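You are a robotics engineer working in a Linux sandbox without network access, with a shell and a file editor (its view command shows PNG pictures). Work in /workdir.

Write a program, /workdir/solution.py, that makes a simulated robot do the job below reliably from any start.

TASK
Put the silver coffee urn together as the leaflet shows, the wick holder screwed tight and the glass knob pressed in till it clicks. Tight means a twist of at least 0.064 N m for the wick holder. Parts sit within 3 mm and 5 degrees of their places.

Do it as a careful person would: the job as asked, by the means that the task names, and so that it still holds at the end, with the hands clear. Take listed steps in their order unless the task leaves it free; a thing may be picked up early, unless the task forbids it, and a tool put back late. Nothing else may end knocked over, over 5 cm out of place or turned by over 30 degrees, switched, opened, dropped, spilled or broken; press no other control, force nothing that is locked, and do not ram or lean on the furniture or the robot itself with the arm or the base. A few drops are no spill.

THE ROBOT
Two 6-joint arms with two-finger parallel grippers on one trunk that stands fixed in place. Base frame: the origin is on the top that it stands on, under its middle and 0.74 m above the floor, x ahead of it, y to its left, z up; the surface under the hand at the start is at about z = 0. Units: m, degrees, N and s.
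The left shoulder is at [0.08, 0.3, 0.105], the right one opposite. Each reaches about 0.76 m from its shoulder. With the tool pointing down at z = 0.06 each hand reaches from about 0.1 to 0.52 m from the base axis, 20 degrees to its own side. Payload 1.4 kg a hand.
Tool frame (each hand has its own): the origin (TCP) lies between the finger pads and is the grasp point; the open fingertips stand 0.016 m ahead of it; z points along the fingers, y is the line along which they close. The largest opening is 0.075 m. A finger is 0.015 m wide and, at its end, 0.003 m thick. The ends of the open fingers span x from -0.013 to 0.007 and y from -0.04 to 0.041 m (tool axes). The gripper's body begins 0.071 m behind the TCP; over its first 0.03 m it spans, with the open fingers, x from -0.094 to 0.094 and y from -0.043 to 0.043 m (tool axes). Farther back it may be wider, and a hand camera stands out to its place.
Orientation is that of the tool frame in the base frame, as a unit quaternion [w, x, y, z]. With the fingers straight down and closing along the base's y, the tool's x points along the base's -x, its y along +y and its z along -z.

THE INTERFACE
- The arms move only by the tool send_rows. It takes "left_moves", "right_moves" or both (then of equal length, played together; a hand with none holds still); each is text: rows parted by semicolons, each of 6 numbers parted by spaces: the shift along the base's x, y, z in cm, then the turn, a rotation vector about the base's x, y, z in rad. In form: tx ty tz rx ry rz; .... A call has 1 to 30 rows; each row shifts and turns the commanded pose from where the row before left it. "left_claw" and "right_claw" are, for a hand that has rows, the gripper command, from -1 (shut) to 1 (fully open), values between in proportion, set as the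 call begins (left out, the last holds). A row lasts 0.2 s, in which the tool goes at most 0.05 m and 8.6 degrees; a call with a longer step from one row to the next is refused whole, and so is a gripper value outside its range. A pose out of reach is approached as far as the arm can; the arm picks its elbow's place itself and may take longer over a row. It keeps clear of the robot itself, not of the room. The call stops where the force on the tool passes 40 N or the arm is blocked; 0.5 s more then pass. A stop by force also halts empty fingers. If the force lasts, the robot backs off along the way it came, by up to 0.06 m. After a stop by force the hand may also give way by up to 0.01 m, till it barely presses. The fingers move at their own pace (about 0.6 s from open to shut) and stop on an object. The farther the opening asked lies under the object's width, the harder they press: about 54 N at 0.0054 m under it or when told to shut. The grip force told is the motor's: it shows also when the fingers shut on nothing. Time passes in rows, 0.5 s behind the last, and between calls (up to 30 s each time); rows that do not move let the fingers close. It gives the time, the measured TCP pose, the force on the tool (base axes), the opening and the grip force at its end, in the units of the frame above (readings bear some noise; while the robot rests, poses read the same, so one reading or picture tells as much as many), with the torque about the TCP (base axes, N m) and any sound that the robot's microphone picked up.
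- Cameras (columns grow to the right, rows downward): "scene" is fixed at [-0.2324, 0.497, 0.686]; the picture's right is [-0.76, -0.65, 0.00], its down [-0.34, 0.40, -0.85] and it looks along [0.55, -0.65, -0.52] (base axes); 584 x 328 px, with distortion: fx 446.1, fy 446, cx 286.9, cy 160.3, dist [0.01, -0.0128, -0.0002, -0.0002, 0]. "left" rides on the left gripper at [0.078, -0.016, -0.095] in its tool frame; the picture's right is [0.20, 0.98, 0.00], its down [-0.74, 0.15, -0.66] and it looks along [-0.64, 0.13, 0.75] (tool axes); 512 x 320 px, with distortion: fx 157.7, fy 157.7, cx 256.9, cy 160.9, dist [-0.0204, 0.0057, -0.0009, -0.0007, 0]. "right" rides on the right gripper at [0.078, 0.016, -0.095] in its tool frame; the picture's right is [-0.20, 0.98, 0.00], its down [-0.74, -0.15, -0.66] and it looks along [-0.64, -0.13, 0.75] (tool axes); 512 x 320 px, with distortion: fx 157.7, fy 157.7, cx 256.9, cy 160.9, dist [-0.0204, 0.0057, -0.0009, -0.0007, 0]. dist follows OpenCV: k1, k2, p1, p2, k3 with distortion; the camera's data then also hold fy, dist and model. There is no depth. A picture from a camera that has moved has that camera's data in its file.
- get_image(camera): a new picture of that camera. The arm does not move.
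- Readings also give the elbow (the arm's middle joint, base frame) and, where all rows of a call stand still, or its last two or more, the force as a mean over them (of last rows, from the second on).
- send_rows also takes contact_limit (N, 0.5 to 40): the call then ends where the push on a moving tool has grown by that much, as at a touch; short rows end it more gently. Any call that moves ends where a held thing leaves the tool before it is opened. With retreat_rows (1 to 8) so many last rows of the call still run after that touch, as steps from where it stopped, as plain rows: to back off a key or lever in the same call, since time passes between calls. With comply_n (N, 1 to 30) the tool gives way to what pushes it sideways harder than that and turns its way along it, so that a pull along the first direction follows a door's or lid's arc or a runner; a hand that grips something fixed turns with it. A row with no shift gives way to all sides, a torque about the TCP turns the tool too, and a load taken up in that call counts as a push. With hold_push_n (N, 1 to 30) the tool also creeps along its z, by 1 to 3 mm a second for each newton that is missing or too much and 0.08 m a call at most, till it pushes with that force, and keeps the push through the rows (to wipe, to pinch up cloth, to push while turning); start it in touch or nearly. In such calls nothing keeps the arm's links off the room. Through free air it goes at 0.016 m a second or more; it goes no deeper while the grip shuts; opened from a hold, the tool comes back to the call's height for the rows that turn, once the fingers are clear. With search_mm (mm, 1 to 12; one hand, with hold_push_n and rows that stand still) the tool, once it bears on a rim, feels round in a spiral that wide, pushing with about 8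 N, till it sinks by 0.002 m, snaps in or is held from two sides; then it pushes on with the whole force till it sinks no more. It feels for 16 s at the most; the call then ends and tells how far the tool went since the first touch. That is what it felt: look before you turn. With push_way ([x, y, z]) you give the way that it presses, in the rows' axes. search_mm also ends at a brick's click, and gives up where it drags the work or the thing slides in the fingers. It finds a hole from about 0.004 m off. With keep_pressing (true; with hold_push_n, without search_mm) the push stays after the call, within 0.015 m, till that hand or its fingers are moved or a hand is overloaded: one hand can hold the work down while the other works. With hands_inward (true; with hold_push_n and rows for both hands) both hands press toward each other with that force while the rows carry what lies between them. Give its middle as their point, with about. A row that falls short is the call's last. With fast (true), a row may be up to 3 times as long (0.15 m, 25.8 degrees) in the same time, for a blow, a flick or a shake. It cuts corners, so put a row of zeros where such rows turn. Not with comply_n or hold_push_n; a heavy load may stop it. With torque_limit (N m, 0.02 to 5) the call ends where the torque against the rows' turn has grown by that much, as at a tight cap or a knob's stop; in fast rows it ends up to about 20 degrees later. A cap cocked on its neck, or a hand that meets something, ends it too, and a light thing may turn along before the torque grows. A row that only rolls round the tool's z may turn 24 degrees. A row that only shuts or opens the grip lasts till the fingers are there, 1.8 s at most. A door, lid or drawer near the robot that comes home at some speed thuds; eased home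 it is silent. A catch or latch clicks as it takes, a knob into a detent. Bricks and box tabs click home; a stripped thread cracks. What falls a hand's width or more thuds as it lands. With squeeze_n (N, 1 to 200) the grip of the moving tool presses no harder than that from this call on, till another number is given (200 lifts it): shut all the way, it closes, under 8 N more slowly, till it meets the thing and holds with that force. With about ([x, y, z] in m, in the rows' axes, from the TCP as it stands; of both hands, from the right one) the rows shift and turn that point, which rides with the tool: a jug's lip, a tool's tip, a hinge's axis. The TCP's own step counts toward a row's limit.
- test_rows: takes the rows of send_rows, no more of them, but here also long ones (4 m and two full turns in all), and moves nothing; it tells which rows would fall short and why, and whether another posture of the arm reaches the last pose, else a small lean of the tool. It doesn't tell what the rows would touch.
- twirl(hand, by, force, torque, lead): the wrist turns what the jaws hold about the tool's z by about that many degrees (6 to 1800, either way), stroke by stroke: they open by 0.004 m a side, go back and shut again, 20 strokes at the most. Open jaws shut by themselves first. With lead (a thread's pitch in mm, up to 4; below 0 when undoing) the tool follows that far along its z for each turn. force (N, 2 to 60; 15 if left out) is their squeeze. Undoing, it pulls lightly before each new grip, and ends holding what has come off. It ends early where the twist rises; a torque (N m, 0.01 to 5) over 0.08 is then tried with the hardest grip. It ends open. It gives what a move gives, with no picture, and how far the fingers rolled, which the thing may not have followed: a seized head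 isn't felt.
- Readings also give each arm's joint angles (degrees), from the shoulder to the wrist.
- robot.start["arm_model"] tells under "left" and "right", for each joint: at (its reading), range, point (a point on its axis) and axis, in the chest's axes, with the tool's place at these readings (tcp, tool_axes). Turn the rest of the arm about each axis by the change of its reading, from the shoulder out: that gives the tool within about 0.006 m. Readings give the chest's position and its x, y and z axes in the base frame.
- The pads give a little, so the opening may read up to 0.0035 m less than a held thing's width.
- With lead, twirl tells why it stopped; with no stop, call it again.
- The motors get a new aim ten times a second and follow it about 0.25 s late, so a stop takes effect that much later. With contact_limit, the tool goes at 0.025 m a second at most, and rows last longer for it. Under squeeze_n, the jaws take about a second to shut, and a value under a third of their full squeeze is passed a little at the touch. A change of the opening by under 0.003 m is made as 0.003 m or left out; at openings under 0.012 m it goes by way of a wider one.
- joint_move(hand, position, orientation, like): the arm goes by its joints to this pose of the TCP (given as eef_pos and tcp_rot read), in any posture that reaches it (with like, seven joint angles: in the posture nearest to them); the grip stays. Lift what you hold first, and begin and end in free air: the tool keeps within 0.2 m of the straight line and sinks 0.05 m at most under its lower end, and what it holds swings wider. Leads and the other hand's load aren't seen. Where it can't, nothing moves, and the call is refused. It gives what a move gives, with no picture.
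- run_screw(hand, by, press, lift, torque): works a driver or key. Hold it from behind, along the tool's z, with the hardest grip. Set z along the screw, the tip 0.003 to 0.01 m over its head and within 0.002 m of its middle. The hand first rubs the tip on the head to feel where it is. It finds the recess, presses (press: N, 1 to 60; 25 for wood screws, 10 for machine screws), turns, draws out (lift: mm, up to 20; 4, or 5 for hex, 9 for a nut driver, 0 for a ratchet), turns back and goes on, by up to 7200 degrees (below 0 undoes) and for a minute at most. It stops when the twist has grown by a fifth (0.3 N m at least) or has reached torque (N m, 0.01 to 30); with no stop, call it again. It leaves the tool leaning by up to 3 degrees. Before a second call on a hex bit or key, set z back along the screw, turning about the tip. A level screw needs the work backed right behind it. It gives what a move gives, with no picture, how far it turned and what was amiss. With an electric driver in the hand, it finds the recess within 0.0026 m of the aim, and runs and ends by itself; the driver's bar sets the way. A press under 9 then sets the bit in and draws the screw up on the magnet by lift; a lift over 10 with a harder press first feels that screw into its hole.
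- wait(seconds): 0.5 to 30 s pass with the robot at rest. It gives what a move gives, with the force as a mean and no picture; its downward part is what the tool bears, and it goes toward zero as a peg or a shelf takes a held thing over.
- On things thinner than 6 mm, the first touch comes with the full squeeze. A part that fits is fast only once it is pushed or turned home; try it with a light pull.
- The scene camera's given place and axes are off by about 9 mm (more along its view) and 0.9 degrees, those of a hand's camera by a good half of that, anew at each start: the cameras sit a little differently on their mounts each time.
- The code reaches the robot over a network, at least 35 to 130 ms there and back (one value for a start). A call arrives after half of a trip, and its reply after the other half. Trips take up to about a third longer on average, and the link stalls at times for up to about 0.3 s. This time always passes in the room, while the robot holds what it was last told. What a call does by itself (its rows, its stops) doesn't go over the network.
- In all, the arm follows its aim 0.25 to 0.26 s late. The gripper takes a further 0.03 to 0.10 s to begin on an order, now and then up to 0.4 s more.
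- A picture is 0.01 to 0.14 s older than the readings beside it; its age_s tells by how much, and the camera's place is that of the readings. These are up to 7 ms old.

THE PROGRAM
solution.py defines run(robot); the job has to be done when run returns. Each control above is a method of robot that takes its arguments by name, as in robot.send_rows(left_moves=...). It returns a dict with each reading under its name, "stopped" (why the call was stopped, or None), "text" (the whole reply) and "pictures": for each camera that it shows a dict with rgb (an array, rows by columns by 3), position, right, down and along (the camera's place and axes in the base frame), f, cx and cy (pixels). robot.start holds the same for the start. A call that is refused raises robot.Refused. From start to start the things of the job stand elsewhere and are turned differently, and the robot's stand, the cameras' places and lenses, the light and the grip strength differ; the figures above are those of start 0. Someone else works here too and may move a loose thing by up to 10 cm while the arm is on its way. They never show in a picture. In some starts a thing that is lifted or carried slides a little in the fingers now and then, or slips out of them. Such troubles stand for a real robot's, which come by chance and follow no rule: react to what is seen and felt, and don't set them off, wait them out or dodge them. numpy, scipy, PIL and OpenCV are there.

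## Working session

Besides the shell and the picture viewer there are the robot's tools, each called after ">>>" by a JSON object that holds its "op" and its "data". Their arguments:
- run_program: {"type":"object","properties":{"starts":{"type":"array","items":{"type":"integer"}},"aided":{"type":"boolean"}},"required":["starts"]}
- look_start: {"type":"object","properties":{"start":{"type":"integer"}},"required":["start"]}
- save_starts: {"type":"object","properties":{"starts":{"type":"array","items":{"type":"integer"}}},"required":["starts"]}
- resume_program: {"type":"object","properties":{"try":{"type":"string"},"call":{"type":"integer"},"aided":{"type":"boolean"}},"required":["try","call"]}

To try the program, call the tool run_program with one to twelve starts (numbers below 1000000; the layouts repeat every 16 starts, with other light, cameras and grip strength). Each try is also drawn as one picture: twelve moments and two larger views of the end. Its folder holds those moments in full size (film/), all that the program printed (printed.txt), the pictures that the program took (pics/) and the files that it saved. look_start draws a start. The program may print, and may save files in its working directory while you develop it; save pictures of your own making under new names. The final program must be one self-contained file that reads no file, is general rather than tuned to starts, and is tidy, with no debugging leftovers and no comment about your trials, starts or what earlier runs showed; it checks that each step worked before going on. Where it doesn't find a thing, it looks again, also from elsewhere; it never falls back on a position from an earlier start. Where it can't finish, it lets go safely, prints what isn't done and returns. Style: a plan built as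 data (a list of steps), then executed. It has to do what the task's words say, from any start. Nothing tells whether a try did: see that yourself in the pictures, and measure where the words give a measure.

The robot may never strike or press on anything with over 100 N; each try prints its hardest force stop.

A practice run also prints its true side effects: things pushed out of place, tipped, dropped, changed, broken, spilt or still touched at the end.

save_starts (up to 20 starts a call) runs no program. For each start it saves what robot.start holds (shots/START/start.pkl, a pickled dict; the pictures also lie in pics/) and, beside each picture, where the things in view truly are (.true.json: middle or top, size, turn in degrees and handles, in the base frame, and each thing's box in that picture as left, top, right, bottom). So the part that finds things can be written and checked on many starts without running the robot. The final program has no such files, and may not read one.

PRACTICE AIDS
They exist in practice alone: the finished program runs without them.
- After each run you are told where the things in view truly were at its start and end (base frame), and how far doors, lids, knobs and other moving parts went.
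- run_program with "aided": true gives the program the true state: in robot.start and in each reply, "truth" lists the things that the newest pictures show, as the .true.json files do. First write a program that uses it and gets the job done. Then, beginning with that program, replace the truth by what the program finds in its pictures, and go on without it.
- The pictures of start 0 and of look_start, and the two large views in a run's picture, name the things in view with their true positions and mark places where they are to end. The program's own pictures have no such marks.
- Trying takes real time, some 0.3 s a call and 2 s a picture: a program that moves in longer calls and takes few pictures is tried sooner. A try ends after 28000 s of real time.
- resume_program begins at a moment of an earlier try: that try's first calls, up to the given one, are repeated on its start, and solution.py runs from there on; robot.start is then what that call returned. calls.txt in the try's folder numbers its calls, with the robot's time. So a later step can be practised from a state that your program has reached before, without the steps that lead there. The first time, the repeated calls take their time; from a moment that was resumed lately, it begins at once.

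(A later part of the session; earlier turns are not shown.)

```bash
cd /workdir && wc -l dev/*.py && cat mk.sh
```

```text
   232 dev/atlas.py
   166 dev/calib.py
    24 dev/e1.py
    30 dev/e2.py
    28 dev/e3.py
    21 dev/e4.py
    18 dev/e5.py
    45 dev/explore_base.py
   104 dev/fit.py
    21 dev/grip.py
   185 dev/hand.py
    89 dev/hand0.py
    80 dev/harness.py
     8 dev/head.py
   448 dev/job.py
   231 dev/job0.py
   157 dev/kin.py
   126 dev/plan.py
    86 dev/scan.py
   113 dev/scene.py
   141 dev/shapes.py
     9 dev/x1.py
    16 dev/x2.py
    17 dev/x3.py
    12 dev/x4.py
  2407 total
#!/bin/bash
# usage: mk.sh [-f] extra... -> solution.py ; -f = final (drops #LOG lines and the dev harness)
cd /workdir/dev; CORE="head kin calib grip shapes fit scan hand scene plan job"
if [ "$1" = "-f" ]; then for m in $CORE; do grep -v -e '#DEV$' -e '#LOG$' $m.py; done > /workdir/solution.py
else for m in $CORE harness "$@"; do grep -v '#DEV$' $m.py; done > /workdir/solution.py; fi
python3 -m py_compile /workdir/solution.py
```

```bash
cd /workdir && cat dev/job.py
```

```text
from plan import *  #DEV

# ------------------------------------------------------------------ the job
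PLAN = [
    ("place", "burner"),
    ("place", "wick holder"),
    ("screw", "wick holder"),
    ("place", "stand"),
    ("place", "pot"),
    ("place", "stem"),
    ("place", "basket"),
    ("place", "spreader"),
    ("place", "lid"),
    ("place", "knob"),
    ("press", "knob"),
]
Seat = namedtuple("Seat", "base height entry clear")
# The part that gives a seat its place. Then, in mm: the seat's height over that part's foot, the lift from the seat
# at which the close fit begins, and the lift at which the part is free to move sideways.
SEATS = {
    "burner": Seat("plinth", 8, 6, 6),
    "wick holder": Seat("burner", 25.3, 5, 5),
    "stand": Seat("plinth", 8, 6, 44),
    "pot": Seat("stand", 55.7, 5, 5),
    "stem": Seat("pot", 5.5, 9, 83),
    "basket": Seat("pot", 45.5, 49, 49),
    "spreader": Seat("pot", 77.8, 17, 17),
    "lid": Seat("pot", 82.7, 5, 12),
    "knob": Seat("lid", 28, 5, 5),
}
THREAD, PITCH, TIGHT, ROLL_FRICTION = 720, 0.002, 0.064, 0.065
PROBES = [np.zeros(3)] + [radius * rot("z", angle)[0] for radius, count in ((0.0014, 6), (0.0027, 8)) for angle in np.arange(count) * 360 / count]
# Tool poses about an arm's base: degrees inward, radius, height, then turn, pitch and roll of the tool.
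SWEEP = [(0, 0.30, 0.155, 0, 6), (-20, 0.29, 0.16, 20, 8), (-25, 0.20, 0.165, 10, 3), (0, 0.18, 0.165, 0, 3), (25, 0.18, 0.165, 0, 3),
         (50, 0.19, 0.165, -5, 3), (55, 0.29, 0.16, -15, 8), (28, 0.30, 0.16, 0, 8), (28, 0.30, 0.20, -25, 25), (50, 0.32, 0.22, -45, 35, 10),
         (55, 0.26, 0.26, -35, 42, -20), (30, 0.24, 0.28, -10, 42, -25), (5, 0.23, 0.25, 25, 35, -10), (-15, 0.26, 0.22, 40, 35, 15),
         (-5, 0.32, 0.2, 25, 50, 30), (10, 0.31, 0.28, 0, 55, 10), (35, 0.34, 0.2, -15, 55, -15), (20, 0.26, 0.18, 10, 25, 20)]
OUTER_SWEEP = [(-65, 0.29, 0.16, 20, 8), (-45, 0.2, 0.165, 0, 3), (-40, 0.29, 0.16, -10, 8)]
PARKING = [(-20, 0.2, 0.17, 0, 5), (-45, 0.22, 0.17, 0, 5), (45, 0.22, 0.17, 0, 5), (-60, 0.22, 0.17, 0, 5)]
IN_HAND = np.array([0.001, 0.001, 0.001, 0.03, 0.04, 0.03])
FINGERTIP = np.array([0.004, 0.0, 0.016])
ATTEMPTS = 6


class Job:
    def __init__(self, robot):
        self.link, self.scene = Link(robot), Scene()
        self.hands, self.built = list(self.link.hands.values()), ["plinth"]
        self.last_seen, self.spots, self.turned = {}, [], 0

    # -- getting about

    def go(self, hand, joints, width=None):
        for stop in route(self.scene, hand, joints, max(width or 0, hand.width)):
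            hand.follow(hand.arc(hand.joints, stop), width=width)

    def move(self, hand, goal):
        """Straight to a pose, the last of the way slowly."""
        gap = pose_gap(hand.tool, goal)[:3]
        if np.linalg.norm(gap) > 0.03:
            hand.steer(frame(None, 0.01 * unit(gap)) @ goal)
        return hand.glide(goal)

    def park(self, hand):
        for place in PARKING:
            joints = hand.solve(hand.polar(*place))
            if joints is not None and self.scene.gaps(hand, [joints], hand.width).min() > 0.04:
                if np.abs(joints - hand.joints).max() > 2:
                    self.go(hand, joints)
                return

    def engage(self, hand):
        """Leaves the room to one hand."""
        for other in self.hands:
            if other is not hand:
                self.park(other)

    def hands_by_distance(self, point):
        return sorted(self.hands, key=lambda hand: np.linalg.norm(point - arm_base(hand.name)))

    def back_off(self, hand):
        """Straight up until the hand and its load are clear, or as far as the arm can."""
        start, goal = hand.tool, None
        for height in np.arange(0.02, 0.13, 0.005):
            joints = hand.solve(lifted(start, height))
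            if joints is None:
                break
            goal = lifted(start, height)
            if self.scene.gaps(hand, [joints], hand.width, carried(hand)).min() > LEEWAY:
                break
        if goal is not None:
            hand.steer(goal)

    # -- looking

    def survey(self):
        views = []
        for hand in self.hands:
            inward = -SIDE[hand.name] * hand.bearing(hand.tool[:3, 3])
            sweep = [(inward, 0.28, 0.16, 0, 6)] + OUTER_SWEEP * int(inward < -45) + SWEEP
            for k, place in enumerate(sweep):
                hand.follow(hand.arc(hand.joints, hand.solve(hand.polar(*place), -5)), width=WIDEST)
                if k > 0:
                    views.append(hand.look())
            hand.follow(hand.arc(hand.joints, hand.solve(hand.polar(*PARKING[0]))))
        counts = calibrate([hand.model for hand in self.hands], views)
        note("calibrated", counts)  #LOG
        scene, tiles = self.scene, tiles_over(views, *WORK_AREA)
        plinth = scene.search("plinth", views, tiles, (-0.008, -0.003, 0.003, 0.008))
        if not plinth:
            raise Trouble("the plinth is not to be seen")
        scene.poses["plinth"], scene.table = plinth.pose, plinth.pose[2, 3]
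        for name in BY_SIZE:
            fit = scene.search(name, views, tiles, [scene.table + BOARD])
            if fit:
                scene.poses[name] = fit.pose
        self.spots = [pose[:3, 3] for name, pose in scene.poses.items() if name != "plinth" and slant(pose) < 4]
        note_survey(self, views)  #LOG

    def search_round(self, name, views, point, reach):
        tiles = tiles_over(views, point[:2] - reach, point[:2] + reach)
        return self.scene.search(name, views, tiles, [self.scene.table + BOARD * level for level in (0, 1)])

    def find(self, name):
        """Looks for a lost part, from near the place where it was last seen and then from everywhere."""
        point, views = self.last_seen.get(name, self.scene.poses["plinth"][:3, 3]), []
        for hand in self.hands_by_distance(point):
            self.engage(hand)
            stops = [hand.solve(hand.polar(*place)) for place in SWEEP + OUTER_SWEEP[1:]]
            stops = [q for q in stops if q is not None and self.scene.gaps(hand, [q], WIDEST).min() > 0.03]
            stops.sort(key=lambda q: np.linalg.norm(hand.pose_at(q)[:3, 3] - point))
            for k, joints in enumerate(stops, 1):
                self.go(hand, joints, WIDEST)
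                views.append(hand.look())
                if k in (4, 9, len(stops)):
                    fit = self.search_round(name, views, point, 0.1 + 0.02 * len(views))
                    if fit:
                        self.scene.poses[name] = fit.pose
                        return
        raise Trouble(f"the {name} is not to be seen")

    def lose(self, name):
        self.last_seen[name] = self.scene.poses.pop(name)[:3, 3]

    def close_views(self, hand, name):
        views, width = [], opening(name)
        for joints in sorted(stations(self.scene, hand, name, (-40, 40), width), key=lambda q: np.linalg.norm(q - hand.joints)):
            self.go(hand, joints, width)
            views.append(hand.look())
        return views

    def measure(self, name, views):
        """Fits a part near where it is believed to be; tells how well it fits."""
        pose = self.scene.poses[name]
        fit = self.scene.fit(name, self.scene.variants(name, pose), views)
        if name in FOLD:
            fit.pose = fit_turn(SHAPES[name], fit.pose, views, range(0, FOLD[name], 3))
        note_fit(self, "inspect", name, fit, views, pose)  #LOG
        if fit.score > CONVINCING:
            self.scene.poses[name] = fit.pose
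        return fit.score

    def locate(self, name, hand=None):
        """Takes a close look at a part, wherever it has got to; returns the hand that did."""
        for _ in range(3):
            if name not in self.scene.poses:
                self.find(name)
            before = middle_of(name, self.scene.poses[name])
            looker = hand or self.hands_by_distance(before)[0]
            self.engage(looker)
            views = self.close_views(looker, name)
            score = self.measure(name, views)
            other = self.search_round(name, views, before, 0.11) if score < 0.45 else None
            if other and other.score > score + 0.03:
                self.scene.poses[name] = other.pose
            elif score <= CONVINCING:
                self.lose(name)
                continue
            if np.linalg.norm(middle_of(name, self.scene.poses[name]) - before) < 0.015:
                return looker
        raise Trouble(f"the {name} can't be made out")

    def check_hold(self, hand, view):
        """Sees how the part now lies in the fingers."""
        name = hand.held
        if not hand.holds(name):
            raise Trouble(f"the {name} has slipped out")
        pad = frame(None, (0, 0, GRIPS[name].depth / 1000))
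        slides = [np.eye(4)] + [pad @ frame(rot("y", angle), (0, 0, way)) @ inverse(pad)
                                for angle, way in ((0, 0.002), (0, 0.004), (0, 0.007), (-4, 0), (4, 0), (-9, 0), (9, 0), (-16, 0), (16, 0))]
        screens, eye = self.scene.screens(name), hand.model.mount
        if len(outline(SHAPES[name], hand.hold, view, eye, screens)[0]) < 0.6 * len(outline(SHAPES[name], hand.hold, view, eye)[0]):
            return
        fits = [Fit(SHAPES[name], slide @ hand.hold, [view], IN_HAND, screens, held=True) for slide in slides]
        fit = max(fits, key=lambda fit: fit.score - 0.04 * (fit is not fits[0]))
        note_fit(self, "held", name, fit, [view], hand.hold)  #LOG
        if fit.score > 0.25:
            hand.hold = fit.pose

    def resight(self, hand, target):
        """Corrects the hold, the place of the urn and so the target, from a picture taken with the next part in hand."""
        scene, base, view = self.scene, SEATS[hand.held].base, hand.look()
        self.check_hold(hand, view)
        screens = scene.screens(base) + [(SHAPES[hand.held], view.tool @ hand.hold)]
        fit = Fit(SHAPES[base], scene.poses[base], [view], KNOWN, screens)
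        note_fit(self, "base", base, fit, [view], scene.poses[base])  #LOG
        if fit.score < 0.25:
            raise Trouble(f"the {base} is not where it was")
        self.shift_urn(middle_of(base, fit.pose) - middle_of(base, scene.poses[base]))
        target[:3, 3] = self.targets(hand.held)[0][:3, 3]

    def shift_urn(self, shift):
        for name in self.built:
            self.scene.poses[name] = frame(None, shift) @ self.scene.poses[name]

    # -- handling

    def targets(self, name):
        """The poses, turned about the urn's axis, in which a part is home."""
        seat = SEATS[name]
        entry = self.scene.poses[seat.base] @ frame(None, (seat.height + seat.entry) / 1000 * UP)
        home = lifted(levelled(entry), -seat.entry / 1000)
        return [home @ frame(rot("z", turn)) for turn in range(0, 360, 90 if name == "pot" else 10)]

    def free_spots(self, name):
        """Upright poses on the places where parts have stood."""
        poses = [frame(None, spot) for spot in self.spots]
        return [pose @ frame(rot("z", turn)) for pose in poses if not self.scene.taken(name, pose) for turn in range(0, 360, 30)]

    def close_on(self, hand, name, grasp):
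        scene = self.scene
        self.go(hand, hand.reach(lifted(scene.poses[name] @ grasp, HOVER)), opening(name))
        hand.glide(lifted(scene.poses[name] @ grasp, 0.02))
        view = hand.look()
        fit = Fit(SHAPES[name], scene.poses[name], [view], KNOWN, scene.screens(name))
        note_fit(self, "hover", name, fit, [view], scene.poses[name])  #LOG
        if fit.score < 0.25:
            raise Trouble(f"the {name} is not where it was")
        scene.poses[name] = fit.pose
        hand.settle(fit.pose @ grasp, 0.0008, 3)
        hand.grip(0.0, squeeze_n=GRIPS[name].squeeze)
        if not hand.holds(name):
            raise Trouble(f"the fingers have missed the {name}")

    def take(self, hand, name, grasp):
        note("grasp", name, hand.name, hand.solve(self.scene.poses[name] @ grasp), "pitch %.0f" % (180 - slant(grasp)))  #LOG
        self.close_on(hand, name, grasp)
        hand.held, hand.hold = name, inverse(hand.tool) @ self.scene.poses.pop(name)
        hand.hold[1, 3], self.link.sounds = inverse(grasp)[1, 3], ""
        self.back_off(hand)
        self.check_hold(hand, hand.look())

    def carry(self, hand, targets, rise):
        """Brings the held part over the most convenient of the targets, and returns that one."""
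        cost, target = best_placing(self.scene, hand, hand.held, hand.hold, targets, rise)
        if cost == np.inf:
            raise Trouble(f"the {hand.name} hand can't set the {hand.held} down")
        note("placing", hand.held, round(cost, 2), hand.solve(target @ inverse(hand.hold)))  #LOG
        self.go(hand, hand.reach(lifted(target, rise) @ inverse(hand.hold)))
        return target

    def descend(self, hand, goal, lift, entry=0.0):
        """Lowers the hand from a lift over the goal until its load is borne; returns the lift that is left."""
        firm = 0.003 + 0.02 * MASS.get(hand.held, 0)
        while lift > -0.012 - firm:
            lift -= 0.005 if lift > entry - 0.004 or lift < 0.004 else min(0.014, lift + 0.001)
            borne = -hand.glide(lifted(goal, lift))[2] > firm
            note_gap(hand, goal)  #LOG
            if borne:
                break
        return hand.tool[2, 3] - goal[2, 3]

    def insert(self, hand, target):
        """Lowers the held part into its seat, and feels round for the seat if the part stands on a rim."""
        name = hand.held
        entry = SEATS[name].entry / 1000
        for offset in PROBES:
            goal = frame(None, offset) @ target @ inverse(hand.hold)
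            hand.settle(lifted(goal, entry + 0.003), 0.0005)
            note_gap(hand, goal)  #LOG
            left = self.descend(hand, goal, entry + 0.003, entry)
            note("LEFT", name, offset * 1000, round(left * 1000, 1))  #LOG
            if left < min(0.55 * entry, 0.005):
                return
            self.move(hand, lifted(goal, entry + 0.003))
        raise Trouble(f"the {name} doesn't go into its seat")

    def let_go(self, hand):
        name = hand.held
        hand.ease()
        self.scene.poses[name], hand.held, hand.trim = hand.tool @ hand.hold, None, np.zeros(6)
        hand.grip(opening(name, 0.009))
        self.back_off(hand)

    def set_aside(self, hand, targets):
        goal = self.carry(hand, targets, 0.025) @ inverse(hand.hold)
        hand.glide(lifted(goal, 0.006))
        self.descend(hand, goal, 0.006)
        self.let_go(hand)

    def seated(self, name):
        seat, pose = SEATS[name], self.scene.poses[name]
        home = self.scene.poses[seat.base] @ frame(None, seat.height / 1000 * UP)
        gap = middle_of(name, pose) - middle_of(name, home)
        note_seat(self, name, seat.base, gap, slant(pose, home))  #LOG
        return np.linalg.norm(gap[:2]) < 0.004 and gap[2] < 0.0035 and slant(pose, home) < 3 + 0.1 / SHAPES[name].radius

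    # -- the steps

    def fetch(self, name, rise):
        """Takes a part so that it can be put in; returns the hand, or None if the part is home already."""
        for _ in range(3):
            hand = self.locate(name)
            if self.seated(name):
                return None
            grasp = best_grasp(self.scene, hand, name, self.targets(name), rise)
            if grasp is not None:
                self.take(hand, name, grasp)
                return hand
            self.stand_up(hand, name)
        raise Trouble(f"the {name} can't be taken the right way")

    def place(self, name):
        rise, entry = SEATS[name].clear / 1000 + 0.015, SEATS[name].entry / 1000
        hand = self.fetch(name, rise)
        if hand:
            target = self.carry(hand, self.targets(name), rise)
            self.resight(hand, target)
            self.move(hand, lifted(target, entry + 0.004) @ inverse(hand.hold))
            self.resight(hand, target)
            checkpoint(self, name + " brought", target=target)  #LOG
            self.insert(hand, target)
            self.let_go(hand)
            views = self.close_views(hand, name)
            if self.measure(name, views) <= CONVINCING or not self.seated(name):
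                raise Trouble(f"the {name} doesn't sit right")
        self.built.append(name)

    def stand_up(self, hand, name):
        """Sets a part down where and how it is easier to take."""
        scene, spots = self.scene, self.free_spots(name)
        pose = scene.poses[name]
        as_it_lies = [spot @ frame(pose[:3, :3], (0, 0, pose[2, 3] - apply(pose, SHAPES[name].skin)[:, 2].min())) for spot in spots]
        outward = [pose for pose in as_it_lies if unit(pose[:2, 2]) @ unit((pose[:3, 3] - arm_base(hand.name))[:2]) > 0.9]
        for targets in (spots, outward):
            grasp = best_grasp(scene, hand, name, targets, 0.025) if targets else None
            if grasp is not None:
                self.take(hand, name, grasp)
                return self.set_aside(hand, targets)
        raise Trouble(f"there is no way to take the {name}")

    def screw(self, name):
        """Turns the part on, stroke by stroke. A push gives the loose burner the friction to take the twist."""
        scene = self.scene
        hand = self.hands_by_distance(scene.poses[name][:3, 3])[0]
        axis = frame(rot("z", hand.bearing(scene.poses[name][:3, 3])), self.targets(name)[0][:3, 3])
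        total = self.turned

        def tool(angle, total):
            return lifted(axis, -PITCH * min(total, THREAD) / 360) @ grasp_pose(name, angle, 0, 1)

        free = [strain(scene, hand, tool(angle, THREAD), 0.03, opening(name, 0.01), ignore=self.built) < np.inf for angle in range(-80, 81, 10)]
        first, last = 10 * ((free[8:] + [False]).index(False) - 1), -10 * ((free[8::-1] + [False]).index(False) - 1)
        if first - last < 60:
            raise Trouble(f"the {hand.name} hand has no room to turn the {name}")
        self.engage(hand)
        self.go(hand, hand.reach(lifted(tool(first, total), 0.03)), opening(name, 0.01))
        while total < THREAD + 900:
            hand.settle(tool(first, total), 0.001, 3)
            hand.grip(0.0, squeeze_n=200)
            if not hand.holds(name):
                raise Trouble(f"the fingers have missed the {name}")
            push = 6 if total < THREAD - 150 else 16 + max(total - THREAD - 200, 0) / 60
            offset, twists = hand.motors - hand.reach(tool(first, total)), []
            hand.send([hand.motors + hand.leaning(hand.motors, push * share) for share in (0.25, 0.5, 0.75, 1)])
            stride = 20 if push > 6 else first - last
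            for angle in range(first, last, -stride):
                turn = min(stride, angle - last)
                path = [hand.reach(tool(angle - a, total + a)) + offset for a in np.linspace(0, turn, turn // 6 + 2)[1:]]
                hand.send([motors + hand.leaning(motors, push) for motors in path])
                total = self.turned = total + turn
                twists.append(hand.twist - ROLL_FRICTION)
                tight = len(twists) >= 4 and np.median(twists[-4:]) > 2 * TIGHT
                if tight:
                    break
            note("stroke", total, push, np.round(twists, 2).tolist(), pose_gap(hand.tool, tool(last, total))[:3] * 1000)  #LOG
            peek(name, "burner")  #LOG
            hand.ease()
            hand.grip(opening(name, 0.01))
            if tight:
                print(f"the {name} is tight: {np.median(twists[-4:]):.2f} N m after {total} degrees")
                scene.poses[name] = lifted(axis, -PITCH * THREAD / 360)
                return self.back_off(hand)
            hand.follow([hand.reach(tool(a, total)) for a in np.linspace(last, first, (first - last) // 7 + 2)[1:]])
        raise Trouble(f"the {name} doesn't get tight")

    def press(self, name):
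        """Pushes on the part's top with shut fingers, ever harder, until it clicks."""
        scene = self.scene
        top = apply(self.targets(name)[0], SHAPES[name].height * UP)
        options = [(strain(scene, hand, tool, 0.025, 0.0, ignore=[name]) + (pitch / 20)**2, hand, tool)
                   for hand in [min(self.hands, key=lambda hand: np.linalg.norm(hand.tool[:3, 3] - top))] for pitch in range(10, 55, 5)
                   for tool in [frame(tool_axes(hand.bearing(top), pitch), top) @ frame(None, -FINGERTIP)]]
        cost, hand, goal = min(options, key=lambda option: option[0])
        if cost == np.inf:
            raise Trouble(f"no hand can press the {name}")
        self.go(hand, hand.reach(lifted(goal, 0.025)), 0.0)
        hand.settle(lifted(goal, 0.005), 0.0007)
        left = self.descend(hand, goal, 0.005)
        note("TOUCH", round(left * 1000, 1), hand.joints, 180 - slant(goal))  #LOG
        if abs(left) > 0.005:
            raise Trouble(f"the fingers have missed the {name}")
        motors = hand.motors.copy()
        for push in range(4, 38, 3):
            hand.send([motors + hand.leaning(motors, push - less) for less in (1.5, 0)])
            note("N", push); note_gap(hand, goal)  #LOG
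            if "snap" in self.link.sounds or "click" in self.link.sounds:
                print(f"the {name} has clicked in at about {push} N")
                break
        else:
            raise Trouble(f"the {name} doesn't click")
        hand.ease()
        self.back_off(hand)
        peek(name, "lid")  #LOG

    def recover(self):
        """Frees the hands after a trouble; what one still holds is set down."""
        for hand in self.hands:
            if hand.held and not hand.holds(hand.held):
                self.last_seen[hand.held], hand.held = (hand.tool @ hand.hold)[:3, 3], None
            if self.scene.gaps(hand, [hand.joints], hand.width, carried(hand)).min() < LEEWAY:
                hand.ease()
                if not hand.held and hand.width > 0.002:
                    hand.grip(hand.width + 0.008)
                self.back_off(hand)
            if hand.held:
                self.set_aside(hand, self.free_spots(hand.held))

    def perform(self, action, name):
        for attempt in range(ATTEMPTS):
            try:
                if attempt:
                    self.recover()
                return getattr(self, action)(name)
            except Trouble as trouble:
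                print(f"{action} {name}: {trouble}")
                note("TROUBLE", action, name, trouble); peek(name); checkpoint(self, "trouble")  #LOG
        raise Trouble(f"{ATTEMPTS} attempts have failed")
```

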